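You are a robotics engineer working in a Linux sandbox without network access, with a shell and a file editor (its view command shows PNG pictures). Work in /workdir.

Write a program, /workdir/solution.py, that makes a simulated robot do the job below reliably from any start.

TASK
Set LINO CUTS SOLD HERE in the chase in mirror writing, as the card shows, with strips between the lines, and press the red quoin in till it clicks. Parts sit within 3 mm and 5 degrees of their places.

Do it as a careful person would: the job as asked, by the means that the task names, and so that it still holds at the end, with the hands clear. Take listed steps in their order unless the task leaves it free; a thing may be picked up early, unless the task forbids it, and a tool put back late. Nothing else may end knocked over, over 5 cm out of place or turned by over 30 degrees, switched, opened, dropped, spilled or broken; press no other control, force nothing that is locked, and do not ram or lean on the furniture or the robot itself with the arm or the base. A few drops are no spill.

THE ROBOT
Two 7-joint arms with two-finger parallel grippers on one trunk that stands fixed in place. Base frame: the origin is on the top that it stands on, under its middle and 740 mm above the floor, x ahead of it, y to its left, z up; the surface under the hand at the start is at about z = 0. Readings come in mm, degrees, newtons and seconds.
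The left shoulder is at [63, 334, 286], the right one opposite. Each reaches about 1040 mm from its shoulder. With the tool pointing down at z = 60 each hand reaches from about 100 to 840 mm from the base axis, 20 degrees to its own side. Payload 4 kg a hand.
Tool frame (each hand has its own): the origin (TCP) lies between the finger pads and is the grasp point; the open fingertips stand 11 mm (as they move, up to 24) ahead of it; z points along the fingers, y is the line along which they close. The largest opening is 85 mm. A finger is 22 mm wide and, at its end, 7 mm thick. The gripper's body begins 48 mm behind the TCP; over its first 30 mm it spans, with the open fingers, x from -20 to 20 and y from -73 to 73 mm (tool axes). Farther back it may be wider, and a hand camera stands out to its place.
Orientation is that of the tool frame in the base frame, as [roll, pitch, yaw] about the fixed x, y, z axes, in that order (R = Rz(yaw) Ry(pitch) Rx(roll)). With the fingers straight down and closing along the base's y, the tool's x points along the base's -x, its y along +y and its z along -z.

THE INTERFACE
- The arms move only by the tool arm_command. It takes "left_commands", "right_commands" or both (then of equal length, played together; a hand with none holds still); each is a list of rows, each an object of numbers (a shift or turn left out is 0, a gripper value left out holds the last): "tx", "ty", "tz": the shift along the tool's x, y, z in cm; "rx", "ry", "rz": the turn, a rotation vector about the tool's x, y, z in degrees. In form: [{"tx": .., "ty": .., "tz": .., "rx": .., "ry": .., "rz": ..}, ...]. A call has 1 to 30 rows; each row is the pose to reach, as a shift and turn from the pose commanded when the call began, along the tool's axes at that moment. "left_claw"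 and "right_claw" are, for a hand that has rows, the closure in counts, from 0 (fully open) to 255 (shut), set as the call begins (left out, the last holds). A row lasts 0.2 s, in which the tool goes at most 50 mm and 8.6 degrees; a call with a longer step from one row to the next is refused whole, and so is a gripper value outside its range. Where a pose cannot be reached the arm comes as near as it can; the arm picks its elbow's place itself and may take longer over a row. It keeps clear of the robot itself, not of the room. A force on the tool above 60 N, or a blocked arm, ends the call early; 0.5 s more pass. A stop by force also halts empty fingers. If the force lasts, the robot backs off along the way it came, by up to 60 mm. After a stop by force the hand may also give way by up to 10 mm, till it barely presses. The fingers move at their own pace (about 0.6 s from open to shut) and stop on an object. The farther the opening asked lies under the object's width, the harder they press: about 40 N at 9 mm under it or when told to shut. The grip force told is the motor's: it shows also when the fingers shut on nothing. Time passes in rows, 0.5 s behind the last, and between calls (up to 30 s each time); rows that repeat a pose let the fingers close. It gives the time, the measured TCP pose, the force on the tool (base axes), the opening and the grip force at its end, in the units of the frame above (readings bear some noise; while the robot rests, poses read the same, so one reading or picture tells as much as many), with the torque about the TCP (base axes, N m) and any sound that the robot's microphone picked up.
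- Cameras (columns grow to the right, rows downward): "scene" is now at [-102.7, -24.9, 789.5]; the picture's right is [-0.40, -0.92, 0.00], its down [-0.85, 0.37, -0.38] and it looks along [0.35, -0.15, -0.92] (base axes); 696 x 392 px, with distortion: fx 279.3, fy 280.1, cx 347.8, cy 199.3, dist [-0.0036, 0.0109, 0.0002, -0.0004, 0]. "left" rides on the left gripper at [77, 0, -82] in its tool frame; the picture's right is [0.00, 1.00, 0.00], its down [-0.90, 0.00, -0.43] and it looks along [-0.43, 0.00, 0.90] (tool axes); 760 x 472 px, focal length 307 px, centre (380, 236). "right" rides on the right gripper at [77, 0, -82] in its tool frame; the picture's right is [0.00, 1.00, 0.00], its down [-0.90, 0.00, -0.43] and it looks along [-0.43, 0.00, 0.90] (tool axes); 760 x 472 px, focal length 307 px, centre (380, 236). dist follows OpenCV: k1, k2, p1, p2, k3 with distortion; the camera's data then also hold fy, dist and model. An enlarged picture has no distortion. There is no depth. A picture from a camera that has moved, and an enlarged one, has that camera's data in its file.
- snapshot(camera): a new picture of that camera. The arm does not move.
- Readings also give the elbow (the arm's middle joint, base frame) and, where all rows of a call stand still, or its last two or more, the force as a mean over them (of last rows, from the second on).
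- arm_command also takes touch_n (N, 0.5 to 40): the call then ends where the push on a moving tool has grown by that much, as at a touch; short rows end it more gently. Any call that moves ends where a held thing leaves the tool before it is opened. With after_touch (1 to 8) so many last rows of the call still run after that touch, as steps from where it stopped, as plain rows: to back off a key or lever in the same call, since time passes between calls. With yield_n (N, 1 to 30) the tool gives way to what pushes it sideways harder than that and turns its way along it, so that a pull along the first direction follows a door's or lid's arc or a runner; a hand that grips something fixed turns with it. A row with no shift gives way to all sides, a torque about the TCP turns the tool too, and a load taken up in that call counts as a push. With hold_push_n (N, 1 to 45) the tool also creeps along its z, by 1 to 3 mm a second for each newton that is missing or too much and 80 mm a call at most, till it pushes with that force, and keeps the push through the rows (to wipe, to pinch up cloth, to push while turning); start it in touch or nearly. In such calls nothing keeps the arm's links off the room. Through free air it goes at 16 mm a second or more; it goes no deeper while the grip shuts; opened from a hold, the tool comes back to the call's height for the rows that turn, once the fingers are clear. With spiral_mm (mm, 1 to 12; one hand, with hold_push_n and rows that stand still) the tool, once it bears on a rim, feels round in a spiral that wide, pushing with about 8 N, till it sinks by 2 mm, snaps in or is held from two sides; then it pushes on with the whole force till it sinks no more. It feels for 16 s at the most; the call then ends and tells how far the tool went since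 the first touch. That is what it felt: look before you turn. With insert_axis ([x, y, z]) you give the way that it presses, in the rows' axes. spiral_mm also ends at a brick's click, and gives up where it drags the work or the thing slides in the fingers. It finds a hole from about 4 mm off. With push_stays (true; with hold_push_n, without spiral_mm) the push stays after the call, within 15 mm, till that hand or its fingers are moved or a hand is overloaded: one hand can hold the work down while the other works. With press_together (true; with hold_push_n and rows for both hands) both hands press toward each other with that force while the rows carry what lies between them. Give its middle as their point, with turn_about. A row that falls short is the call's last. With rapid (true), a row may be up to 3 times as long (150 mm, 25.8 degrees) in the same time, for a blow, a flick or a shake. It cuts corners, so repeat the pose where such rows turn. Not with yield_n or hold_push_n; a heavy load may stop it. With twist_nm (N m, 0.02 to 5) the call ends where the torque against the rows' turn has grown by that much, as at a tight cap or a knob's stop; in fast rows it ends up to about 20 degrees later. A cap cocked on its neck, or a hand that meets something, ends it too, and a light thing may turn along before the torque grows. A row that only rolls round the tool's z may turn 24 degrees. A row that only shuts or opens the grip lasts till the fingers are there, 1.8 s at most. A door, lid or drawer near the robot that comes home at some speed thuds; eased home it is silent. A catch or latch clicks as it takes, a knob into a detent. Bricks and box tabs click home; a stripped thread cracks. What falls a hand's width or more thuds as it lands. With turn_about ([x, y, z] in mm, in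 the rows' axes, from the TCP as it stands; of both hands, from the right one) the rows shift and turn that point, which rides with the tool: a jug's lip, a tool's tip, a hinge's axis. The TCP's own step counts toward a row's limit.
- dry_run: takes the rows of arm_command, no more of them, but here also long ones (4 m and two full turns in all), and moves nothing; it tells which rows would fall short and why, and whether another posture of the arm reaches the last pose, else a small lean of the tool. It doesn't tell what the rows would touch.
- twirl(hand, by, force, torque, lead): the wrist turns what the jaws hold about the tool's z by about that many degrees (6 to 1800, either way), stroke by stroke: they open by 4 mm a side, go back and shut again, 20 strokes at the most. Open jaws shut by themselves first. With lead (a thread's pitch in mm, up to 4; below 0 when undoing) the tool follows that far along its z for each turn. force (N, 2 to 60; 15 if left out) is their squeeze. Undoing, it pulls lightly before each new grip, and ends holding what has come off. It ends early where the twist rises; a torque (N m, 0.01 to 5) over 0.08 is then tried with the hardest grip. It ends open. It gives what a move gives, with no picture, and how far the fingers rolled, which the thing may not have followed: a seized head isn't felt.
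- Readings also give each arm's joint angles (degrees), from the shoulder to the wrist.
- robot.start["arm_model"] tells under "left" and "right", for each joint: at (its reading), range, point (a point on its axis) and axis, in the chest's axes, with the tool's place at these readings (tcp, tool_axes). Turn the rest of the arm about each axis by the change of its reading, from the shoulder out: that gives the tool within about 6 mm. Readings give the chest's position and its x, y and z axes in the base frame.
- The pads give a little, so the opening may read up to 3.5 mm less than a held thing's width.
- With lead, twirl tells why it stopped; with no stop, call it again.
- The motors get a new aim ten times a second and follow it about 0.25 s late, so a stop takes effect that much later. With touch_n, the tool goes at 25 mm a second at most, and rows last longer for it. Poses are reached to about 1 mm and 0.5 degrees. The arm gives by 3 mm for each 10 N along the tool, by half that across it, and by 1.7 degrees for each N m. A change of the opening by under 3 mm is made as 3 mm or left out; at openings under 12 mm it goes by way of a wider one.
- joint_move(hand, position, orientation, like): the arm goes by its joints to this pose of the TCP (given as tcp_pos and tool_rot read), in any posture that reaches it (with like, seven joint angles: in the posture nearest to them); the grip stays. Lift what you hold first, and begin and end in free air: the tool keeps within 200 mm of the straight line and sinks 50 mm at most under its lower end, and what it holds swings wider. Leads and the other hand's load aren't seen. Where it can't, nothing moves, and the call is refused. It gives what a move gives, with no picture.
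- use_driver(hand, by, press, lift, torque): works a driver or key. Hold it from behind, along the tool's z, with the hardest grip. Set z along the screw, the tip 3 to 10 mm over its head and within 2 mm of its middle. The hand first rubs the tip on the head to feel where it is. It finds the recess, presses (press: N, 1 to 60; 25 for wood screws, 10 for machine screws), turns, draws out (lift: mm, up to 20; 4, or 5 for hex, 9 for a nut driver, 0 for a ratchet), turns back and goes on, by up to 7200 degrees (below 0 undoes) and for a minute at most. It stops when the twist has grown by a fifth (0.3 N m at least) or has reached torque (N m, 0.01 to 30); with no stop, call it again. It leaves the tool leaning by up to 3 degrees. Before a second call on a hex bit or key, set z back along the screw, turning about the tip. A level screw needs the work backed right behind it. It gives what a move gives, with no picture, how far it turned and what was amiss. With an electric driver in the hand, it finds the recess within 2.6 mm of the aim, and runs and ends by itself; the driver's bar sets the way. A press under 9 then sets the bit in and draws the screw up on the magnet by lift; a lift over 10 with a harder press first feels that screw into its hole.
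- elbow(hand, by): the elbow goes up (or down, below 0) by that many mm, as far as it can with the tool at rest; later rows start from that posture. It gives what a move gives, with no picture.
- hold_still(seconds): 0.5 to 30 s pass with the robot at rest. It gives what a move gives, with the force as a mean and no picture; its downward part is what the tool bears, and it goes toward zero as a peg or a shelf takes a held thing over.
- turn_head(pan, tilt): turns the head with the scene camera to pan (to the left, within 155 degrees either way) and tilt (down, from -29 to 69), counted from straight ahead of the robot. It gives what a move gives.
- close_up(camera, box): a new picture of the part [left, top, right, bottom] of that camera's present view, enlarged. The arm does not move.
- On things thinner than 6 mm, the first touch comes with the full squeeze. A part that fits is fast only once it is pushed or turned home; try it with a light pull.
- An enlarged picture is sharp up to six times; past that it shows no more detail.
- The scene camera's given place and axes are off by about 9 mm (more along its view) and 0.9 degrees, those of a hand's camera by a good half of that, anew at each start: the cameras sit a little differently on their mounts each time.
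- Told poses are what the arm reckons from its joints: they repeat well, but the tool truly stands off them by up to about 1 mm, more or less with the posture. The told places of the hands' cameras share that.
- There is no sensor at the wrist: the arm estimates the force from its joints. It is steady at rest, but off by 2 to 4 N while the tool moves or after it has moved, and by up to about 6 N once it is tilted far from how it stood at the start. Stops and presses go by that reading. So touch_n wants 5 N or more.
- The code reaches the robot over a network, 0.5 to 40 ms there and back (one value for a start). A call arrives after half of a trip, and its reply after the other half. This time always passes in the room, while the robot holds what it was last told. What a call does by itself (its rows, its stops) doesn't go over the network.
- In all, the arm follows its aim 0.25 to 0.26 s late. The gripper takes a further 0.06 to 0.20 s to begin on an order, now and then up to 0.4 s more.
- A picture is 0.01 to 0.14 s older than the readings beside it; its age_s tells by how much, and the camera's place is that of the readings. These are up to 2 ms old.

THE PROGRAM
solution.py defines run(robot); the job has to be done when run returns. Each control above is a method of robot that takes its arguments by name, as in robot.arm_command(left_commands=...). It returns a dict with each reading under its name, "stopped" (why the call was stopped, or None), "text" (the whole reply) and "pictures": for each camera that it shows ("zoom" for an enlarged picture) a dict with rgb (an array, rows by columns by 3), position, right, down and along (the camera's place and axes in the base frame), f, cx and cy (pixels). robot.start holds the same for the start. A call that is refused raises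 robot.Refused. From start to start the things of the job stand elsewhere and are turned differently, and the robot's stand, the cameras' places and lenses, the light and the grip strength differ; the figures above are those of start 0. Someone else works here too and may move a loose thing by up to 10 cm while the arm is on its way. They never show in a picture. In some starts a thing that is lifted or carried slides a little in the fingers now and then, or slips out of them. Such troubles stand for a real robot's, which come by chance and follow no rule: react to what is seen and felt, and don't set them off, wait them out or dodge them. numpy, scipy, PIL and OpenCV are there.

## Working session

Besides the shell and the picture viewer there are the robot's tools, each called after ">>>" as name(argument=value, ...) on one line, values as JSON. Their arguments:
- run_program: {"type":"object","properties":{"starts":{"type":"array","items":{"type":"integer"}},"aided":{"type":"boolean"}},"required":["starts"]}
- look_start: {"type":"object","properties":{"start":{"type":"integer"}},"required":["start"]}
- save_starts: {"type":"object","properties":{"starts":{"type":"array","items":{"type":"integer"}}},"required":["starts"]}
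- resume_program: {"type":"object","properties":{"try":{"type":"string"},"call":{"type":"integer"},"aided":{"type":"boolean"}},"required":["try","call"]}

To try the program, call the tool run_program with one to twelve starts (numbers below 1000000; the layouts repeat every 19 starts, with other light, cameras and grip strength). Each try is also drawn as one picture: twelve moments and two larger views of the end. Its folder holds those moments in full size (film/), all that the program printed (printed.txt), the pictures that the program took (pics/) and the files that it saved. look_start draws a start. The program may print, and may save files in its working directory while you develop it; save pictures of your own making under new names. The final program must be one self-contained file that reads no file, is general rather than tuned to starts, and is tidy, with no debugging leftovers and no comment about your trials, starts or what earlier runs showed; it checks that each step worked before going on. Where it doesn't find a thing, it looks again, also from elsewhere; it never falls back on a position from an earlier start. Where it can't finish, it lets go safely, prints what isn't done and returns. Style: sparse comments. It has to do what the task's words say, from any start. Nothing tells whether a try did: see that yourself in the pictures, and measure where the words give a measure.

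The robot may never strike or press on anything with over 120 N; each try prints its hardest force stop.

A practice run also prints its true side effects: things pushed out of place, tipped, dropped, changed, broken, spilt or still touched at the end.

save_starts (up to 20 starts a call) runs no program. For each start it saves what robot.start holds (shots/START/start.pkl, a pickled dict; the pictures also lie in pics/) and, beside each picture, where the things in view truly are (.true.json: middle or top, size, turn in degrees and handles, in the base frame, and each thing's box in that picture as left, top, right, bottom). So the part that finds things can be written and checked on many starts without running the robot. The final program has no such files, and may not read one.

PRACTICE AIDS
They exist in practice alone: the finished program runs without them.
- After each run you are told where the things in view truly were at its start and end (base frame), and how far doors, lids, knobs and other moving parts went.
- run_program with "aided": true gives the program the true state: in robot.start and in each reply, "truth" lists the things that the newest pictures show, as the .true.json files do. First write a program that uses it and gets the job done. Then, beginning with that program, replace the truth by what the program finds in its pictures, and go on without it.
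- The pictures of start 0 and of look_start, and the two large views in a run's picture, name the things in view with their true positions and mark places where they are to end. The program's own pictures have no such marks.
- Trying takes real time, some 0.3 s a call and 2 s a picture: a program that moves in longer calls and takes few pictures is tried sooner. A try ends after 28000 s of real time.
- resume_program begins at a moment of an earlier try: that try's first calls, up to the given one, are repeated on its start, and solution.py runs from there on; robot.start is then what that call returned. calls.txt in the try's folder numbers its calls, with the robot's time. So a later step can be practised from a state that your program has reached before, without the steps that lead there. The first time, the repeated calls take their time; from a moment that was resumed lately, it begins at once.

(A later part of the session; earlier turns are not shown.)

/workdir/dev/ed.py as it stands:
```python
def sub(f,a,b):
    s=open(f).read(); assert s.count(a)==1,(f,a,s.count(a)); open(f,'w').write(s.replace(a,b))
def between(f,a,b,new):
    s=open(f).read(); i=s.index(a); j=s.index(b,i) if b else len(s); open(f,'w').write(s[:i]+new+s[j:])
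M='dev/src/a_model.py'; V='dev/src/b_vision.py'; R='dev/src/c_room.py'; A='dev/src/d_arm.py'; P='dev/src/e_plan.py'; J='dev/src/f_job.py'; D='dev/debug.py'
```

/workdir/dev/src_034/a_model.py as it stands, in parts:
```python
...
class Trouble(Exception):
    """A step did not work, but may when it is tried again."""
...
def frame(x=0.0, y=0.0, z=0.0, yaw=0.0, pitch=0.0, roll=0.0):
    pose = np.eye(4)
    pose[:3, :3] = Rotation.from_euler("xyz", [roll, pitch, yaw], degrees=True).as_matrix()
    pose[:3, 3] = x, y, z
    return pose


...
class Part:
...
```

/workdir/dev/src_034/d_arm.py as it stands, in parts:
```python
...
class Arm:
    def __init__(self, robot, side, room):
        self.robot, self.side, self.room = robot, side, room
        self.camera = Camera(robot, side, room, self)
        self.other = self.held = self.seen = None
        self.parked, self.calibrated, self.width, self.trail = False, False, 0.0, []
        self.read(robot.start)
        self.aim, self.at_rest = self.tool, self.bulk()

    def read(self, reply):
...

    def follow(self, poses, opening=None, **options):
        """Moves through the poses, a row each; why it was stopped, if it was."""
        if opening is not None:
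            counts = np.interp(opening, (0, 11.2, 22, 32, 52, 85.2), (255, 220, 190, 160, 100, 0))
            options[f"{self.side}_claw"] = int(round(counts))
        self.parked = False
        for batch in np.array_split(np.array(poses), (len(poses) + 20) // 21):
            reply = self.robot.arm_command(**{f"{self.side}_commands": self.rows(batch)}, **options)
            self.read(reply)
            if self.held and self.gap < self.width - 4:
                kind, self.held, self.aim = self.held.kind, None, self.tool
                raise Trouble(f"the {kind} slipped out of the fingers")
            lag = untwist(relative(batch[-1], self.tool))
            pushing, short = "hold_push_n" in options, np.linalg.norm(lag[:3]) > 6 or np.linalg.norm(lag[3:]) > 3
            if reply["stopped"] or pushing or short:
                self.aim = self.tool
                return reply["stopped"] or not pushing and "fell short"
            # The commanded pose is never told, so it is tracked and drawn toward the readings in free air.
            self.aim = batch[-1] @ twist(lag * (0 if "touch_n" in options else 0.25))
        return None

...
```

View /workdir/pics/a.png

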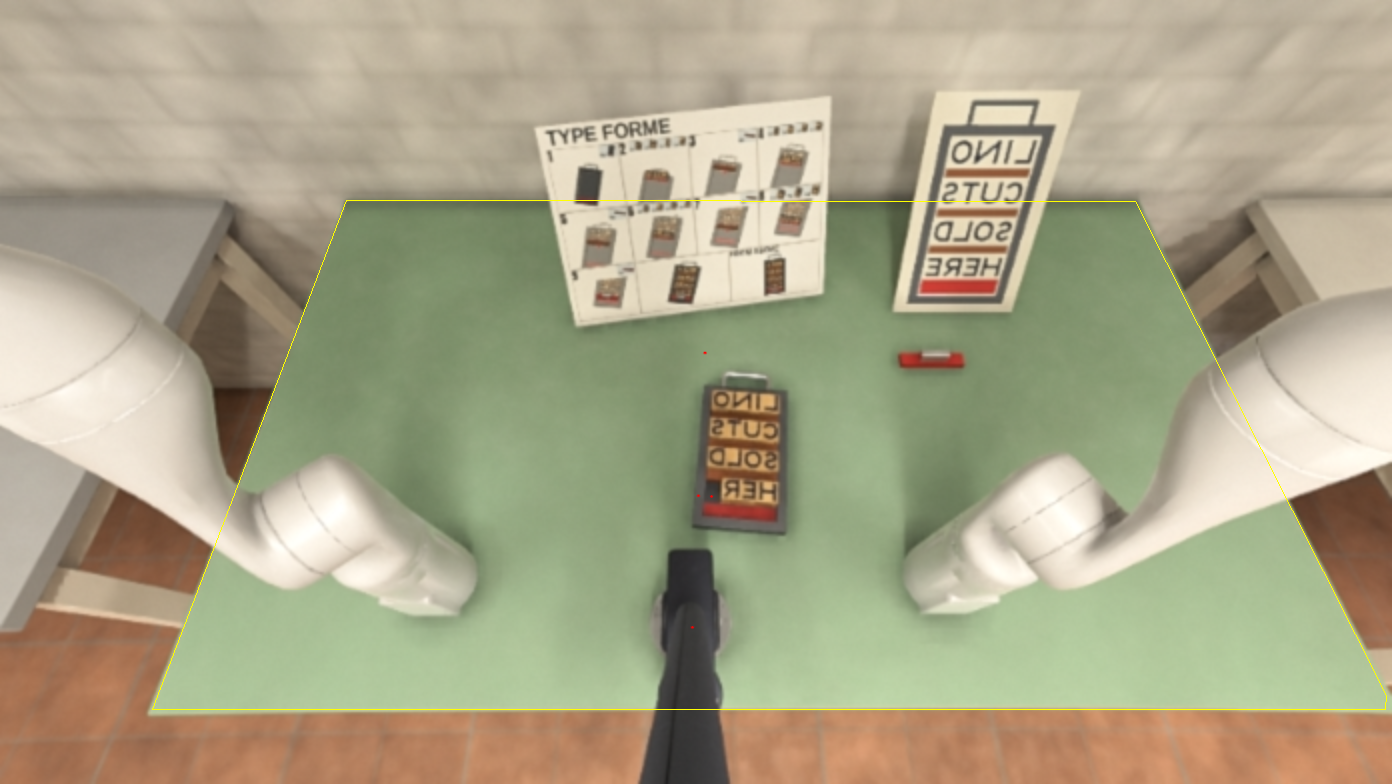

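```bash
cd /workdir && cat > /tmp/e.py <<'E'
exec(open('dev/ed.py').read())
sub(A,'''            if self.held and self.gap < self.width - 4:
                kind, self.held, self.aim = self.held.kind, None, self.tool
                raise Trouble(f"the {kind} slipped out of the fingers")
''','''            self.check_hold()
''')
sub(A,'''    def follow(self, poses, opening=None, **options):''','''    def check_hold(self):
        """Fingers that have closed further are empty, or have caught the part again so that it hangs lower."""
        empty = self.gap < self.asked + 3
        if self.held and (empty or self.gap < self.width - 4):
            kind, self.aim, self.width = self.held.kind, self.tool, self.gap
            self.held = None if empty else Part(kind, frame(z=12) @ self.held.pose)
            raise Trouble(f"the {kind} slipped {'out of' if empty else 'in'} the fingers")

    def follow(self, poses, opening=None, **options):''')
sub(A,'''            options[f"{self.side}_claw"] = int(round(counts))
''','''            options[f"{self.side}_claw"], self.asked = int(round(counts)), opening
''')
sub(A,'self.parked, self.calibrated, self.width, self.trail = False, False, 0.0, []','self.parked, self.calibrated, self.width, self.asked, self.trail = False, False, 0.0, 0.0, []')
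E
python3 /tmp/e.py
echo "gap readings at slips:"; for f in runs/02[6-9]*/log.txt runs/03[0-4]*/log.txt; do grep -B1 -A4 "slipped out" $f | grep -o "gap [0-9.]*\|the [a-zA-Z]* slipped" | paste -sd' ' ; done | tr -s '\n' | sed 's/gap //g' | cut -c1-200 | head -40
grep -B12 -A22 "S does not sit" runs/034_start196/log.txt | cut -c1-170
```

```text
gap readings at slips:

18.1 the U slipped 18.1 18.1 18.3 the S slipped 18.3 18.1 the E slipped 18.1 18.1
24.8 the I slipped 24.8 18.4 the I slipped 18.4
17.6 the T slipped 17.6 17.6 18.4 the T slipped 18.4 18.0 the S slipped 18.0 18.0
25.5 the D slipped 18.1 18.1 18.1 the quoin slipped 18.1 18.1
18.0 the H slipped 18.0
18.0 the U slipped 18.0 18.0
18.1 the S slipped 18.1 18.1 12.0 the L slipped 12.0 12.0 12.5 the L slipped 12.5 0.0 the quoin slipped 0.0
18.3 the L slipped 18.3 18.3 0.0 the quoin slipped 0.0 0.0
17.9 the D slipped 17.9 17.9
17.6 the E slipped 17.6 17.6
17.9 the E slipped 17.9 17.9
20.7 the C slipped 20.7 13.7 17.7 the H slipped 17.7 17.7 0.0 the quoin slipped 0.0 18.4 the quoin slipped 18.4 18.4
10.8 the E slipped 10.8 10.8
18.2 the C slipped 18.2 18.2 11.9 the L slipped 11.9 11.9
17.6 the L slipped 17.9 17.6 0.0 the quoin slipped 0.0
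18.0 the E slipped 18.0
18.5 the L slipped 18.5 18.5 13.7 the T slipped 13.7 13.7 17.9 the L slipped 17.9 17.9 the E slipped 17.9 17.9
5.3 the strip slipped 5.3 5.3 0.0 the quoin slipped 0.0
17.9 the N slipped 17.9 17.9 17.9 the O slipped 17.9 9.9 the S slipped 9.9 9.9 32.0 the quoin slipped 32.0 32.0
17.9 the N slipped 17.9 17.9
19.2 the N slipped 19.2 18.0 the C slipped 18.0 18.0 18.0 the E slipped 18.0 18.0 0.0 the quoin slipped 0.0
17.9 the L slipped 17.9 17.9 the L slipped 17.9 17.9 the S slipped 17.9 17.9 17.9 the S slipped 17.9 17.9 0.0 the quoin slipped 0.0
20.2 the N slipped 20.2 20.2 24.8 the O slipped 24.8 14.4
17.9 the L slipped 17.9 17.9 15.2 the H slipped 18.5 18.5
18.3 the H slipped 18.3 18.3
12.3 the L slipped 12.3 12.3 15.6 the O slipped 15.6 15.6 25.3 the E slipped 25.3
17.9 the O slipped 17.9 3.6 the strip slipped 3.6 3.6 17.9 the O slipped 17.9 17.9
17.8 the N slipped 17.8
[348 648s]     l 3  [334.5, 172.7, 65.7] [-179.9, 0.2, -79.8] F [1.1, -0.4, 0.0] gap 29.9 q [ 26  27  -5 129   6  24  44] 
[349 652s]     l 20 {'touch_n': 12} [335.0, 171.0, 47.3] [179.9, -0.2, -79.8] F [0.8, 0.8, 1.4] gap 29.9 q [ 26  30  -5 130   7  20  43] {'stopped': "stopped in row 17 (l
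[350 653s]     l 3 {'left_claw': 142} [335.0, 170.9, 47.2] [179.9, -0.2, -79.8] F [1.0, -0.2, 0.1] gap 38.2 q [ 26  30  -5 130   7  20  43] 
[351 654s]     l 3  [334.5, 171.2, 65.5] [180.0, -0.2, -79.8] F [0.6, -1.3, -0.2] gap 38.2 q [ 25  27  -6 129   6  24  44] 
[352 655s]   SET S [-2.08 -2.67  3.93] 0.81 NO
[353 656s]     l 11 {'left_claw': 1} [328.2, 169.5, 123.2] [180.0, -0.1, -20.0] F [0.5, 0.3, -0.4] gap 85.3 q [ 39  18  10 127  -5  36  -5] 
[354 657s]   SET S [-1.44 -3.3   2.07] 0.96 NO
[355 658s]     l 11 {'left_claw': 1} [351.4, 182.8, 119.0] [173.5, -4.9, -85.8] F [1.0, -0.2, 0.8] gap 85.3 q [ 13  22  -9 121  -6  41  69] 
[356 659s]     l 10 {'left_claw': 1} [370.6, 194.2, 116.1] [179.9, -15.2, -139.7] F [0.4, -0.4, 1.3] gap 85.3 q [ -7  30 -26 115   0  47 122] 
[357 660s]     elbow [  2  28 -14 115  -8  47 131] [370.3, 194.2, 116.2] 
[358 661s]   SET S [-1.12 -3.11  1.62] 1.0 NO
[359 662s]     l 12  [335.0, 171.5, 80.1] [180.0, -0.2, -79.8] F [0.8, 0.5, 0.4] gap 85.3 q [ 38  24  11 129 -10  28  61] 
[359 662s] PRINT Trying again: the S does not sit in its place.
[359 662s] take_stock 
[359 662s] empty_hand 
[360 665s]     l 11  [239.4, 471.9, 246.1] [179.9, 0.0, -43.8] F [1.4, -0.4, -0.1] gap 85.3 q [ 10 -11  42 126   8  63  71] 
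[361 666s]     l 10  [164.1, 716.2, 381.0] [-179.8, 0.2, -15.2] F [-0.2, -0.1, -0.1] gap 85.3 q [-26  19  70  81 -18  92 110] 
[362 667s]     elbow [-48  12  35  81  -7  89  98] [164.3, 715.8, 381.0] 
[363 669s] look_around scene
[365 673s] identify_stray wood [329.5 167.5  12. ]
[365 673s] identify_stray -> S [341.7 171.6  -2.5 103.1] slant 6.7
[365 673s] look_around -> 12 L(198,-293,134) D(268,-136,-37) E(376,-86,-93) H(382,-8,127) E(78,158,-126) S(195,298,83) strip(390,266,29) strip(369,381,98) quoin(362,-208,
[366 675s]     l 13 {'left_claw': 1} [401.2, 425.6, 258.3] [-179.7, 0.2, -15.2] F [1.6, -0.3, -0.6] gap 85.3 q [ -8   9   9 106  -1  65  32] 
[367 677s]     l 12 {'left_claw': 1} [311.3, 122.9, 146.7] [180.0, 0.0, -15.1] F [0.6, 0.7, 1.1] gap 85.3 q [ 31  16 -10 122   4  42 -29] 
[368 677s]   SET C [-0.33 -0.33  0.54] 1.0 
[368 677s]   SET U [-0.39 -0.91  0.22] 0.99 
[368 677s]   SET T [-0.96 -1.59  0.62] 0.83 
[368 677s] look_around left
[370 680s] identify_stray wood [335.5 173.5  12. ]
[370 680s] identify_stray -> S [333.4 170.4   1.1 100.9] slant 5.3
[370 680s] identify_stray wood [383.5 323.5  12. ]
[370 680s] look_around -> 12 L(198,-293,134) D(264,-138,-40) E(376,-86,-93) H(382,-8,127) E(78,158,-126) S(195,298,83) strip(394,269,29) strip(369,381,98) quoin(362,-208,
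[370 680s] take_stock -> done 8
[370 680s] survey S [334.03 169.74  11.07] slant 5
[371 681s]     l 4 {'left_claw': 1} [317.2, 174.4, 110.1] [179.9, 0.0, -15.1] F [0.9, 0.0, 0.4] gap 85.3 q [ 24  19  -8 129   5  32 -21] 
```

```bash
cd /workdir; ls dev dev/src runs | head -120; wc -l dev/src/*.py; awk 'length>120' dev/src/*.py
```

```text
dev:
base.py
build.py
carry.py
col.py
debug.py
drops.py
ed.py
ends.py
fit0.py
fit1.py
fit2.py
gl.py
h.py
keen.py
lib.py
m.py
mean.pkl
mock.py
mockall.sh
oldworld
oldworld2
p.py
quit.py
quoins.pkl
sl.sh
src
src_015
src_016
src_018
src_019
src_020
src_021
src_022pre
src_027
src_028
src_029
src_030
src_032
src_034
stats.py
t1.py
t10.py
t11.py
t12.py
t13.py
t14.py
t15.py
t16.py
t2.py
t20.py
t21.py
t22.py
t23.py
t24.py
t25.py
t26.py
t27.py
t28.py
t29.py
t3.py
t30.py
t31.py
t32.py
t33.py
t4.py
t40.py
t41.py
t42.py
t43.py
t44.py
t45.py
t46.py
t47.py
t48.py
t5.py
t50.py
t51.py
t52.py
t53.py
t54.py
t55.py
t56.py
t57.py
t58.py
t59.py
t6.py
t60.py
t61.py
t62.py
t63.py
t64.py
t65.py
t66.py
t67.py
t68.py
t7.py
t70.py
t71.sh
t72.py
t73.py
t74.py
t8.py
t9.py
v1_debug.py
world0.pkl
world1.pkl
world10.pkl
world11.pkl
world12.pkl
world13.pkl
world14.pkl
world15.pkl
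world16.pkl
world17.pkl
world18.pkl
world2.pkl
world3.pkl
world4.pkl
world5.pkl
  304 dev/src/a_model.py
  481 dev/src/b_vision.py
  148 dev/src/c_room.py
  306 dev/src/d_arm.py
  138 dev/src/e_plan.py
  588 dev/src/f_job.py
 1965 total
```

```bash
cd /workdir; cat dev/src/d_arm.py
```

```text
# ---------------------------------------------------------------- arms

class Camera:
    def __init__(self, robot, name, room, arm=None):
        self.robot, self.name, self.room, self.arm = robot, name, room, arm
        self.fix, self.gains, self.wide, self.mount = np.zeros(6), np.ones(3, np.float32), None, None

    def view(self, reply, name):
        self.room.listen(reply)
        picture = reply["pictures"][name]
        if not self.arm:
            return View(picture, self.fix, self.gains, self.room)
        view = View(dict(picture, position=apply(self.arm.tool, CAMERA)), self.fix, self.gains, self.room)
        view.hide_fingers(self.arm.tool, self.arm.gap)
        return view

    def carrier(self):
        return self.arm.tool if self.arm else frame()

    def look(self):
        reply = self.robot.snapshot(camera=self.name)
        gains = white_balance(reply["pictures"][self.name]["rgb"])
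        self.gains = self.gains if gains is None else gains
        self.wide = self.view(reply, self.name)
        self.mount = relative(self.carrier(), self.wide.told)
        return self.wide

    def enlarge(self, point, zoom):
        """A close-up of what lies around a point."""
        size = np.array(self.wide.rgb.shape[1::-1])
        half = size / np.clip(zoom, 1, 6) / 2
        middle = np.clip(self.wide.project(point, self.carrier() @ self.mount @ twist(self.fix)), half, size - half)
        bounds = [int(round(value)) for value in np.r_[middle - half, middle + half]]
        return self.view(self.robot.close_up(camera=self.name, box=bounds), "zoom")


class Arm:
    def __init__(self, robot, side, room):
        self.robot, self.side, self.room = robot, side, room
        self.camera = Camera(robot, side, room, self)
        self.other = self.held = self.seen = None
        self.parked, self.calibrated, self.width, self.asked, self.trail = False, False, 0.0, 0.0, []
        self.read(robot.start)
        self.aim, self.at_rest = self.tool, self.bulk()

    def read(self, reply):
        def reading(name):
            return np.array(reply[f"{self.side}_{name}"], float)

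        self.room.listen(reply)
        self.tool = frame(*reading("tcp_pos"), *reading("tool_rot")[::-1])
        self.gap, self.force, self.elbow = float(reading("finger_gap")), reading("contact_force"), reading("elbow")
        self.joints = reading("joint angles")
        self.flipped = self.joints[5] < 0
        self.last_joint = wrap(self.joints[6] + 180 * self.flipped) * (1 if self.side == "left" else -1)

    def rows(self, poses):
        steps = np.array([untwist(relative(self.aim, pose)) for pose in poses]) / [10, 10, 10, 1, 1, 1]
        return [dict(zip(("tx", "ty", "tz", "rx", "ry", "rz"), step)) for step in steps.tolist()]

    def check_hold(self):
        """Fingers that have closed further are empty, or have caught the part again so that it hangs lower."""
        empty = self.gap < self.asked + 3
        if self.held and (empty or self.gap < self.width - 4):
            kind, self.aim, self.width = self.held.kind, self.tool, self.gap
            self.held = None if empty else Part(kind, frame(z=12) @ self.held.pose)
            raise Trouble(f"the {kind} slipped {'out of' if empty else 'in'} the fingers")

    def follow(self, poses, opening=None, **options):
        """Moves through the poses, a row each; why it was stopped, if it was."""
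        if opening is not None:
            counts = np.interp(opening, (0, 11.2, 22, 32, 52, 85.2), (255, 220, 190, 160, 100, 0))
            options[f"{self.side}_claw"], self.asked = int(round(counts)), opening
        self.parked = False
        for batch in np.array_split(np.array(poses), (len(poses) + 20) // 21):
            reply = self.robot.arm_command(**{f"{self.side}_commands": self.rows(batch)}, **options)
            self.read(reply)
            self.check_hold()
            lag = untwist(relative(batch[-1], self.tool))
            pushing, short = "hold_push_n" in options, np.linalg.norm(lag[:3]) > 6 or np.linalg.norm(lag[3:]) > 3
            if reply["stopped"] or pushing or short:
                self.aim = self.tool
                return reply["stopped"] or not pushing and "fell short"
            # The commanded pose is never told, so it is tracked and drawn toward the readings in free air.
            self.aim = batch[-1] @ twist(lag * (0 if "touch_n" in options else 0.25))
        return None

    def line(self, goals, step, start=None):
        """Poses along straight lines through the goals."""
        poses, state = [], state_of(self.aim if start is None else start)
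        for goal in goals:
            end = state_of(goal)
            end[3] = state[3] + wrap(end[3] - state[3])
            poses, state = poses + list(between(state, end, step, min(7.5, step))), end
        return poses

    def grip(self, opening):
        self.follow([self.aim] * 3, opening)
        self.width = self.gap

    def tips_at(self, point):
        """The pose, turned as now, that has the lowest corner of the shut fingertips at the point's height."""
        shift = point - apply(self.aim, (0, 0, fingertip(0))) + (0, 0, 11 * abs(self.aim[2, 0]))
        return frame(*shift) @ self.aim

    def let_go(self, wider):
        self.held = None
        self.grip(self.gap + wider)

    def lowest(self):
        """The height of the lowest corner of the fingers and what they hold."""
        shape = self.shape()
        return apply(self.aim, shape[shape[:, 3] == 0, :3])[:, 2].min()

    def rise(self, height=55.0):
        if self.lowest() < height - 1:
            self.follow(self.line([frame(z=height - self.lowest()) @ self.aim], 12))

    def lay_down(self):
        """Lowers what the hand holds straight down until it touches, and lets go."""
        if self.held:
            self.follow(self.line([frame(z=-self.lowest()) @ self.aim], 4), touch_n=6)
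            self.let_go(12)

    def see_held(self):
        """Measures how the part sits in the fingers: once it is gripped, and then how far it has slid down."""
        held, edges = self.held, part_edges(self.held.kind)
        view = self.camera.enlarge(apply(self.tool @ held.pose, (0, 0, 8)), 3.5 if held.kind in WIDTH else 1.6)
        if self.seen is None:
            pose, share = fit_part(view, held.kind, self.tool @ held.pose, (3, 2, 1, 0.6), GRIPPED)
        else:
            fits = [view.fit(edges, frame(z=-slide) @ view.pose @ self.seen, (0.7, 0.6), (0.05, 0.2, 1, 0, 0.3, 0.3))
                    for slide in range(8)]
            pose, share = fits[np.argmax([share - 0.01 * slide for slide, (_, share) in enumerate(fits)])]
        if share < 0.48:
            raise Trouble(f"the {held.kind} does not sit well in the fingers")
        self.seen, held.pose = relative(view.pose, pose), relative(self.tool, pose)

    def shape(self, opening=None):
        hand, held = hand_shape(self.gap if opening is None else opening), self.held
        if held:
            points = np.vstack([corners(SIZE[held.kind]) * (share, 1, 1) for share in (1, 0.35)])
            hand = np.vstack([hand, np.c_[apply(held.pose, points), np.zeros(len(points))]])
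        return hand

    def bulk(self):
        """The arm as it stands, as obstacles for the other one."""
        middles, radii = arm_shape(self.side, self.tool[None], self.elbow[None], self.shape())
        return [box(frame(*middle), 0, 0, radius + 25) for middle, radius in zip(middles[0], radii) if radius > 0]

    def obstacles(self, beside=None):
        return self.room.boxes(beside) + self.other.at_rest

    def room_at(self, poses, hand=None, beside=None):
        """For each pose, the least distance from the arm's limits and the least from any obstacle."""
        gaps = clearances(self.side, poses, self.shape() if hand is None else hand, self.obstacles(beside))
        return gaps[:, :LIMITS].min(1), gaps[:, LIMITS:].min(1)

    def detours(self, start, end):
        """Stops to try on a way: round the shoulder, round the chase, back the way the hand came, and at random."""
        hub = SHOULDER[self.side][:2] @ (1, 1j)
        ends = np.array([start[:2], end[:2]]) @ (1, 1j) - hub
        middle = hub + abs(ends).mean() * np.exp(1j * np.angle(ends).mean())
        yield np.r_[middle.real, middle.imag, (start + end)[2:] / 2]
        if self.held:
            around = product((-105, 0, 105), (self.room.filled_to() - 50, -150, 180), [0])
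            places = apply(self.room.chase, list(around))[:, :2]
            legs = np.linalg.norm(places[:, None] - [start[:2], end[:2]], axis=2)
            for index in np.argsort(legs.sum(1)):
                yield np.r_[places[index], (start + legs[index, 0] / legs[index].sum() * (end - start))[2:]]
        yield from (start + shift for shift in self.trail)
        random = np.random.default_rng(0)
        for spread in np.linspace(0.2, 2, 500):
            offset = spread * random.normal(size=6) * [90, 90, 60 * spread, 35, 10, 10]
            offset[2] = abs(offset[2])
            yield start + random.uniform(-0.2, 1.2, 3).clip(0, 1)[[0, 0, 0, 1, 2, 2]] * (end - start) + offset

    def route(self, goal, opening, shunned=()):
        """The states at the corners of a free way to the goal that carries nothing over what is shunned; or None."""
        start, end = state_of(self.aim), state_of(goal)
        _, bearings, lasts, _ = posture(self.side, np.array([self.aim, goal]))
        turn = bearings[1] - bearings[0] - lasts[1] + self.last_joint + wrap(lasts[0] - self.last_joint)
        end[3] = start[3] + turn + wrap(end[3] - start[3] - turn)
        hand, obstacles = self.shape(max(self.gap, opening or 0)), self.obstacles()

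        def gaps(poses):
            aside = [box_distance(apply(inverse, poses[:, :3, 3]), low, high) - margin
                     for inverse, low, high, margin in shunned]
            return np.column_stack([clearances(self.side, poses, hand, obstacles), *aside])

        allowed = np.minimum(gaps(np.array([self.aim, goal])).min(0), 0) - 1

        def free(poses):
            return (gaps(poses) >= allowed).all()

        def extend(ways, stop):
            nearest = sorted(ways[1:], key=lambda way: np.linalg.norm(way[-1] - stop))[:2]
            return next((way + [stop] for way in ways[:1] + nearest if free(between(way[-1], stop, 22))), None)

        def tightened(way):
            """Draws the stops of a high way down and in, so that what is carried cannot fall far."""
            for _, index, axes in product(range(4), range(1, len(way) - 1), (1, np.eye(6)[2])):
                before, stop, after = way[index - 1:index + 2]
                if stop[2] > max(start[2], end[2]) + 15:
                    nearer = (stop + share * axes * ((before + after) / 2 - stop) for share in (0.7, 0.4, 0.15))
                    way[index] = next((new for new in nearer if free(between(before, new, 22))
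                                       and free(between(new, after, 22))), stop)
            return way

        if free(between(start, end, 22)):
            return [start, end]
        trees = [[start]], [[end]]
        for stop in self.detours(start, end):
            if free(poses_of(stop[None])):
                ways = [extend(tree, stop) for tree in trees]
                if all(ways):
                    way = ways[0] + ways[1][-2::-1]
                    return tightened(way) if self.held else way
                for tree, way in zip(trees, ways):
                    tree += [way] if way else []
        return None

    def travel(self, goal, opening=None):
        stops = self.held and self.route(goal, opening, self.room.shunned()) or self.route(goal, opening)
        if stops is None:
            raise Blocked(f"the {self.side} hand finds no free way")
        self.trail = [stop - stops[-1] for stop in stops[-2::-1]]
        poses = np.vstack([between(a, b, 35) for a, b in zip(stops, stops[1:])] + [[goal]])
        # The elbow wanders as the hand moves, so it is put back up: more often near the wall or with a leaning hand.
        rows = int(np.interp(self.room.off_wall(SHOULDER[self.side]), (150, 350, 550), (3, 6, 20)))
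        rows = min(rows, 5) if poses[:, 2, 2].max() > -0.9 else rows
        for batch in np.array_split(poses, (len(poses) + rows - 1) // rows):
            self.raise_elbow(30 + 2 * rows)
            stopped = self.follow(batch, opening)
            if stopped:
                raise Blocked(f"the {self.side} hand was stopped on its way: {stopped}")
        self.raise_elbow(30 + 2 * rows)

    def raise_elbow(self, leeway):
        if np.linalg.norm(posture(self.side, self.tool[None])[0][0] - self.elbow) > leeway:
            self.read(self.robot.elbow(hand=self.side, by=300))
        swing, lift, spin, bend, roll, pitch, last = self.joints
        # An upright upper arm may have spun about itself, or the wrist flipped over; either would run into a stop.
        spun = abs(spin) > 80 and abs(lift) < 30
        if spun and self.tool[2, 3] > 130 or self.flipped and self.tool[2, 3] > 300:
            angles = Rotation.from_matrix(self.aim[:3, :3]).as_euler("xyz", degrees=True)
            roll, last = wrap(np.add((roll, last), 180 * self.flipped))
            like = [swing - spin, lift * np.cos(np.radians(spin)), 0, bend, roll, abs(pitch), last]
            with suppress(self.robot.Refused):
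                self.read(self.robot.joint_move(hand=self.side, position=self.aim[:3, 3].tolist(),
                                                orientation=angles.tolist(), like=[float(angle) for angle in like]))

    def get_clear(self):
        """Shifts the hand, without turning it, the shortest way to where the whole arm has room."""
        shifts = np.array(sorted(product(range(-180, 181, 30), repeat=3), key=np.linalg.norm))
        ways = state_of(self.aim) + np.c_[shifts, 0 * shifts][:, None] * np.linspace(0, 1, 5)[:, None]
        gaps = clearances(self.side, poses_of(ways.reshape(-1, 6)), self.shape(), self.obstacles())
        lack = np.minimum(gaps.reshape(len(shifts), 5, -1), 0)
        steady = (np.diff(lack, axis=1) > -0.5).all((1, 2))
        best = np.where(steady, lack[:, -1].sum(1), -np.inf).argmax()
        stopped = best and self.follow(between(ways[best, 0], ways[best, -1], 20))
        if stopped:
            raise Blocked(f"the {self.side} arm is hemmed in")

    def travel_to_best(self, goals, costs, opening=None):
        """Goes to the cheapest of the goals that it can get to; whether there was one."""
        reach, room = self.room_at(goals, self.shape(opening))
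        costs = np.asarray(costs) + 30 * ramp(-reach, -40, 0) + 30 * ramp(-room, -20, 0)
        for index in [index for index in np.argsort(costs) if min(reach[index], room[index]) > 0][:5]:
            try:
                self.travel(goals[index], opening)
                return True
            except Blocked:
                self.rise()
        return False

    def face(self, point, distance, yaw=None, slope=8):
        """Brings the hand's camera to look down at a point, about `slope` off the vertical."""
        goals, costs = [], []
        yaw = state_of(self.aim)[3] if yaw is None else yaw
        for turn, pitch, more in product(range(-180, 180, 15), (15, 0, -15, -30, 30), (0, 60, 140)):
            pose = frame(yaw=yaw + turn, pitch=pitch) @ DOWN
            pose[:3, 3] = point - apply(pose, CAMERA + GAZE * (distance + more))
            if pose[2, 3] > 80:
                goals.append(pose)
                costs.append(0.6 * abs(turn) + abs(18 - pitch - slope) + more / 3)
        return self.travel_to_best(goals, costs, 85)

    def park(self):
        """Raises the hand and swings it out of the way of the other arm and of the scene camera."""
        if self.parked:
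            return
        self.rise()
        outward = 1 if self.side == "left" else -1
        goals, costs = [], []
        perches = ((400, 380, 0), (290, 400, 0), (290, 470, 0), (750, 470, -40), (880, 470, -60))
        for bearing, turn, (radius, height, pitch) in product(range(75, -40, -5), (0, -90, 90, 180), perches):
            swing = frame(*SHOULDER[self.side][:2], height, outward * bearing)
            goals.append(swing @ frame(x=radius, pitch=pitch) @ frame(yaw=180 + turn) @ DOWN)
            spin = abs(wrap(state_of(goals[-1])[3] - state_of(self.aim)[3]))
            costs.append(-3 * bearing + (height + abs(radius - 400) / 2 + spin) / 10)
        if not self.travel_to_best(goals, costs):
            raise Blocked(f"the {self.side} arm cannot get out of the way")
        self.parked, self.at_rest = True, self.bulk()
```

```bash
cd /workdir; cat dev/src/f_job.py | sed -n 1,300p
```

```text
# ---------------------------------------------------------------- the job

class Job:
    def __init__(self, robot):
        self.robot, self.room = robot, Room()
        self.left, self.right = self.arms = [Arm(robot, side, self.room) for side in ("left", "right")]
        self.left.other, self.right.other = self.right, self.left
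        self.scene, self.active = Camera(robot, "scene", self.room), self.left
        self.slots, self.unclear, self.vain, self.failed, self.restarts = layout(), [], [], [], 0

    # -- finding things

    def see_board(self, camera, view, name):
        pose, score = find_board(view, name)
        if name == "card" and 0.2 < score < 0.75:
            pose, score = find_board(camera.enlarge(apply(pose, (0, 60, 100)), view.grain(pose[:3, 3]) / 1.2), name)
        if score > dict(card=0.45, sheet=0.58)[name]:
            self.room.boards[name] = pose

    def map_room(self):
        room, view = self.room, self.scene.look()
        for name in BOARDS:
            self.see_board(self.scene, view, name)
        if room.boards:
            room.wall, room.outline = find_wall(view, room.boards), table_outline(view)
        return view

    def get_bearings(self):
        room = self.room
        for pan, tilt in ((0, 62), (-30, 55), (30, 55), (0, 45)):
            self.robot.turn_head(pan=pan, tilt=tilt)
            view = self.map_room()
            room.chase = find_chase(view) if room.chase is None else room.chase
            if room.chase is not None and "sheet" in room.boards:
                break
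        else:
            raise Trouble("the chase and the instruction sheet were not both found")
        for arm in self.arms:
            arm.get_clear()
            arm.at_rest = arm.bulk()
        for arm in self.arms:
            arm.park()
        self.map_room()
        self.calibrate_cameras()
        self.find_card()

    def calibrate_cameras(self):
        """Finds how the cameras truly sit, with the chase as the gauge; it must not move meanwhile."""
        room = self.room
        self.find_chase_again()
        before = find_chase(self.scene.enlarge(room.chase[:3, 3], 1.6), room.chase)
        for arm in self.arms:
            arm.calibrated = room.off_wall(SHOULDER[arm.side]) > 250 and self.calibrate_hand(arm)
        if not any(arm.calibrated for arm in self.arms):
            raise Trouble("neither hand's camera gets a steady view of the chase")
        self.clear_hands()
        view = self.scene.enlarge(room.chase[:3, 3], 1.6)
        after = find_chase(view, room.chase)
        if after is not None:
            if before is not None and apart(before, after) > 6:
                raise Trouble("the chase was moved while it was measured")
            self.scene.fix = calibrate([view], [after], room.chase)[0]
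            self.map_room()

    def find_card(self):
        sheet = self.room.boards["sheet"]
        for arm, x in product(self.arms[::-1], (330, 220)):
            if "card" not in self.room.boards:
                self.use(arm)
                if arm.face(apply(sheet, (x, -20, 60)), 420, yaw_of(sheet) + 90):
                    self.see_board(arm.camera, arm.camera.look(), "card")

    def calibrate_hand(self, arm):
        """Corrects a hand's camera from views of the empty chase from all sides; whether they agree."""
        self.use(arm)
        offset = self.room.chase[:3, 3] - SHOULDER[arm.side]
        outward, views, seen = np.degrees(np.arctan2(offset[1], offset[0])), [], []
        for turn, distance in ((50, 260), (120, 190), (180, 310), (240, 190), (310, 240)):
            if arm.face(self.room.chase[:3, 3], distance, outward + turn):
                view = arm.camera.look()
                chase = find_chase(view, self.room.chase)
                if chase is not None:
                    views.append(view), seen.append(chase)
                    self.room.chase = chase
        if len(views) < 3:
            return False
        fix, chase, misfit = calibrate(views, seen)
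        if misfit < 0.6:
            arm.camera.fix, self.room.chase = fix, chase
        return misfit < 0.6

    def find_chase_again(self):
        self.clear_hands()
        chase = find_chase(self.scene.look(), None, self.room.filled_to())
        self.room.chase = self.room.chase if chase is None else chase

    def plausible(self, point):
        """Whether a point is on the table, within an arm's length, and not one that was surveyed in vain."""
        return (cv2.pointPolygonTest(self.room.outline, (float(point[0]), float(point[1])), True) > 8
                and any(np.linalg.norm(point - shoulder) < 1090 for shoulder in SHOULDER.values())
                and all(np.linalg.norm(point - other) > 30 for other in self.vain))

    def accounted(self, name, point):
        """Whether a spot of colour belongs to a known part; a strip's fringe may pass for wood."""
        return any(part.distance(point) < (11 if colour_of(part.kind) == name else 5 if part.stands_on_table() else -99)
                   for part in self.room.loose)

    def refresh(self, view):
        """Finds anew the known parts that a view shows from near by; those that it found."""
        room = self.room
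        room.loose = [part for part in room.loose if view.from_above(part.middle(), 2, 2.5)["table"].mean() < 0.6]
        near = [part for part in room.loose if view.grain(part.middle()) < 1.1 and view.shows(part.middle())[0]]
        return [part for part in near if part.sure and find_again(view, part)]

    def identify_stray(self, view, name, point):
        """The missing part that lies at a spot, tipped over or on the chase; or None."""
        room, kinds = self.room, tuple(kind for kind in self.missing() if colour_of(kind) == name)
        if not 0 < len(kinds) < 3:
            return None
        quoin = Part("quoin", room.chase @ self.slots[-1].pose)
        if name == "quoin" and quoin.distance(point) < 11:
            return quoin if len(self.remaining()) == 1 and sits_at(view, name, quoin.pose) else None
        part = identify(view, kinds, point, BED) if on_chase(room.chase, point) else None
        if part:
            return Part(part.kind, part.pose, room.lies_level(part))
        _, share, pose, kind = lyings([view], kinds, point, room.floors(point))[0]
        return Part(kind, pose, sure=False) if share > 0.4 else None

    def survey(self, part):
        """Makes sure how a tipped or stray part lies, with views from above and from three sides."""
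        point, views = part.middle(), []
        arm = self.face(point, 190)
        if arm:
            views, yaw = [arm.camera.look()], state_of(arm.aim)[3]
            views += [arm.camera.look() for turn in (0, 120, 240) if arm.face(point, 190, yaw + turn, 33)]
        self.room.loose.remove(part)
        kinds = [kind for kind in self.missing() if colour_of(kind) == colour_of(part.kind)]
        found = views and kinds and locate(views, kinds, point)
        if found:
            self.room.loose.append(found)
        else:
            self.vain.append(point)

    def look_around(self, camera):
        """Brings the list of loose parts up to date with all that a camera shows."""
        room, view = self.room, camera.look()
        self.refresh(view)
        closes, doubtful = [], []
        for name, point in spots(view, (room.outline.min(0), room.outline.max(0)), room.chase):
            wanted = self.plausible(point) and (name != "quoin" or name in self.missing())
            if not wanted or view.grain(point) > (2 if camera.arm else 5.5) or self.accounted(name, point):
                continue
            ring = point + (35 if name == "wood" else 70) * np.array([(1, 0, 0), (-1, 0, 0), (0, 1, 0), (0, -1, 0)])
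            close = next((close for close in closes if close.shows(ring).all()), None)
            if close is None:
                close = camera.enlarge(point, view.grain(point) / 0.7)
                closes.append(close)
            part = None if on_chase(room.chase, point) else identify(close, kinds_of(name), point)
            if part and not on_chase(room.chase, part.outline(), -2).any():
                room.loose = [other for other in room.loose if apart(other.pose, part.pose) > 14] + [part]
            doubtful.append((name, point, close))
        self.unclear = []
        for name, point, close in doubtful:
            if not self.accounted(name, point):
                part = self.identify_stray(close, name, point)
                room.loose += [part] if part else []
                self.unclear += [] if part else [point]

    def balance(self):
        """For each kind, how many more parts are needed than are known."""
        counts = Counter(slot.kind for slot in self.remaining())
        counts.subtract(part.kind for part in self.room.loose)
        return counts

    def missing(self):
        return list(+self.balance())

    def surplus(self):
        """The loose parts of which there seem to be too many, so that one may have been misread."""
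        return [part for part in self.room.loose if self.balance()[part.kind] < 0]

    def face(self, point, distance):
        """The arm that has brought its camera over a point, or None."""
        for arm in sorted(self.arms, key=lambda arm: abs(np.linalg.norm(point - SHOULDER[arm.side]) - 500)
                          + 400 * (not arm.calibrated) + 80 * (arm is not self.active)):
            self.use(arm)
            if arm.face(point, distance):
                return arm
        return None

    def hiding_places(self):
        """Places on the table that the scene camera does not see, those near the chase first."""
        bare, points = table_map(self.scene.look())
        hidden = points[::8, ::8][cv2.blur(bare.astype(np.float32), (9, 9))[::8, ::8] < 0.3]
        hidden = [point for point in hidden if self.plausible(point) and self.room.off_wall(point) > 150]
        return sorted(hidden, key=lambda point: np.linalg.norm(point - self.room.chase[:3, 3]))

    def search(self):
        """Looks for the missing parts, first with the scene camera and then with the hands."""
        self.clear_hands()
        self.look_around(self.scene)
        places, visited = self.unclear + self.hiding_places() if self.missing() else [], []
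        while self.missing():
            left = [point for point in [part.middle() for part in self.surplus()] + places
                    if all(np.linalg.norm(point - other) > 110 for other in visited)]
            if not left:
                return self.start_over(f"no {self.missing()[0]} was found")
            visited.append(left[0])
            arm = self.face(left[0], 260)
            if arm:
                doubted = [part for part in self.surplus() if part.distance(left[0]) < 110]
                self.room.loose = [part for part in self.room.loose if part not in doubted]
                self.look_around(arm.camera)

    def start_over(self, reason):
        """Forgets all that is known of the loose parts, unless that has not helped before."""
        self.restarts += 1
        if self.restarts > 2:
            raise Lost(reason)
        self.room.loose, self.vain, self.room.doubt = [], [], DOUBT

    # -- handling parts

    def use(self, arm):
        arm.other.park()
        self.active = arm

    def clear_hands(self):
        self.active.park()
        self.active.other.park()

    def slot_plans(self, part, slot):
        """(cost, arm, grip, flip) for each way to hold a part in its slot, leaning only if the slot needs it."""
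        for lean in (0, 6, 12, 18):
            flips, grips = zip(*setting_grips(part, lean))
            goals, plans = [self.room.chase @ frame(slot.x, slot.y - slot.setback, BED, flip) for flip in flips], []
            for arm in (arm for arm in self.arms if arm.calibrated):
                costs = strain(arm, grips, goals, self.room.chase, 6) + 12 * (arm is not self.active)
                plans += [(cost + grip.cost + self.penalty(arm, grip, goal), arm, grip, flip)
                          for cost, grip, flip, goal in zip(costs, grips, flips, goals) if np.isfinite(cost)]
            if plans:
                return plans
        raise Lost(f"no hand reaches the place of the {slot.kind}")

    def setting_plans(self, part, slot):
        """Those of the slot's plans with which the part can be taken from where it lies."""
        plans, ready = [], part.sure and self.room.lies_level(part)
        for arm, group in groupby(self.slot_plans(part, slot) if ready else [], lambda plan: plan[1]):
            costs, _, grips, flips = zip(*group)
            costs += strain(arm, grips, [part.pose] * len(grips), part)
            plans += [(cost + self.penalty(arm, grip, part.pose), arm, grip, flip)
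                      for cost, grip, flip in zip(costs, grips, flips) if np.isfinite(cost)]
        return plans

    def fetching_plans(self, part, turns):
        """(cost, arm, grip, stance) for each way to take a part and lay it down so that it needs so many more turns."""
        keen, plans = self.room.doubt < DOUBT, []
        grips = turning_grips(part, keen) if part.turns_needed() else fetching_grips(part)
        for arm in self.arms:
            for cost, grip in zip(strain(arm, grips, [part.pose] * len(grips), part), grips):
                if np.isfinite(cost):
                    cost += grip.cost + self.penalty(arm, grip, part.pose) + 150 * (not arm.calibrated)
                    plans += [(cost + slant(lying.pose @ grip.pose @ DOWN) / 2, arm, grip, lying.pose)
                              for lying in landings(grip) if lying.turns_needed() == turns]
        return plans

    def penalty(self, arm, grip, pose):
        """Ways to hold a part at a pose that are like those that have failed there are tried last."""
        tool = pose @ grip.pose
        return sum(60 for side, failed in self.failed if side == arm.side and apart(failed, tool) < 15
                   and np.linalg.norm(untwist(relative(failed, tool))[3:]) < 15)

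    def free_places(self, kind):
        """Bare places on the table with room for such a part, those near the chase first."""
        bare, points = table_map(self.scene.look())
        room, needed = cv2.distanceTransform(bare, cv2.DIST_L2, 5)[::5, ::5] * 5, 50 if kind in WIDTH else 75
        places = [point for point in points[::5, ::5][room > needed]
                  if all(part.distance(point) > needed for part in self.room.loose)]
        return sorted(places, key=lambda point: np.linalg.norm(point - self.room.chase[:3, 3]))[:200:2]

    def prospects(self, part):
        """How hard it is to take the next step with a part that lies so."""
        slot = next((slot for slot in self.remaining() if slot.kind == part.kind), None)
        if part.turns_needed():
            plans = self.fetching_plans(part, part.turns_needed() - 1)
        else:
            plans = self.setting_plans(part, slot) if slot else [[0]]
        return min((plan[0] for plan in plans), default=np.inf)

    def resting_places(self, arm, grip, lying, places):
        """(cost, pose) for some poses on the table to which this grip can bring its part."""
        poses = [frame(*place, yaw) @ lying for place in places for yaw in range(0, 360, 30)]
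        costs = strain(arm, [grip] * len(poses), poses, grip.part) + np.arange(len(poses)) // 12
        found = []
        for index in [index for index in np.argsort(costs) if np.isfinite(costs[index])][:120:2]:
            onward = min(self.prospects(settled(grip.part.kind, poses[index])), NO_WAY)
            found.append((costs[index] + onward, poses[index]))
            if sum(cost < NO_WAY for cost, _ in found) > 7:
```

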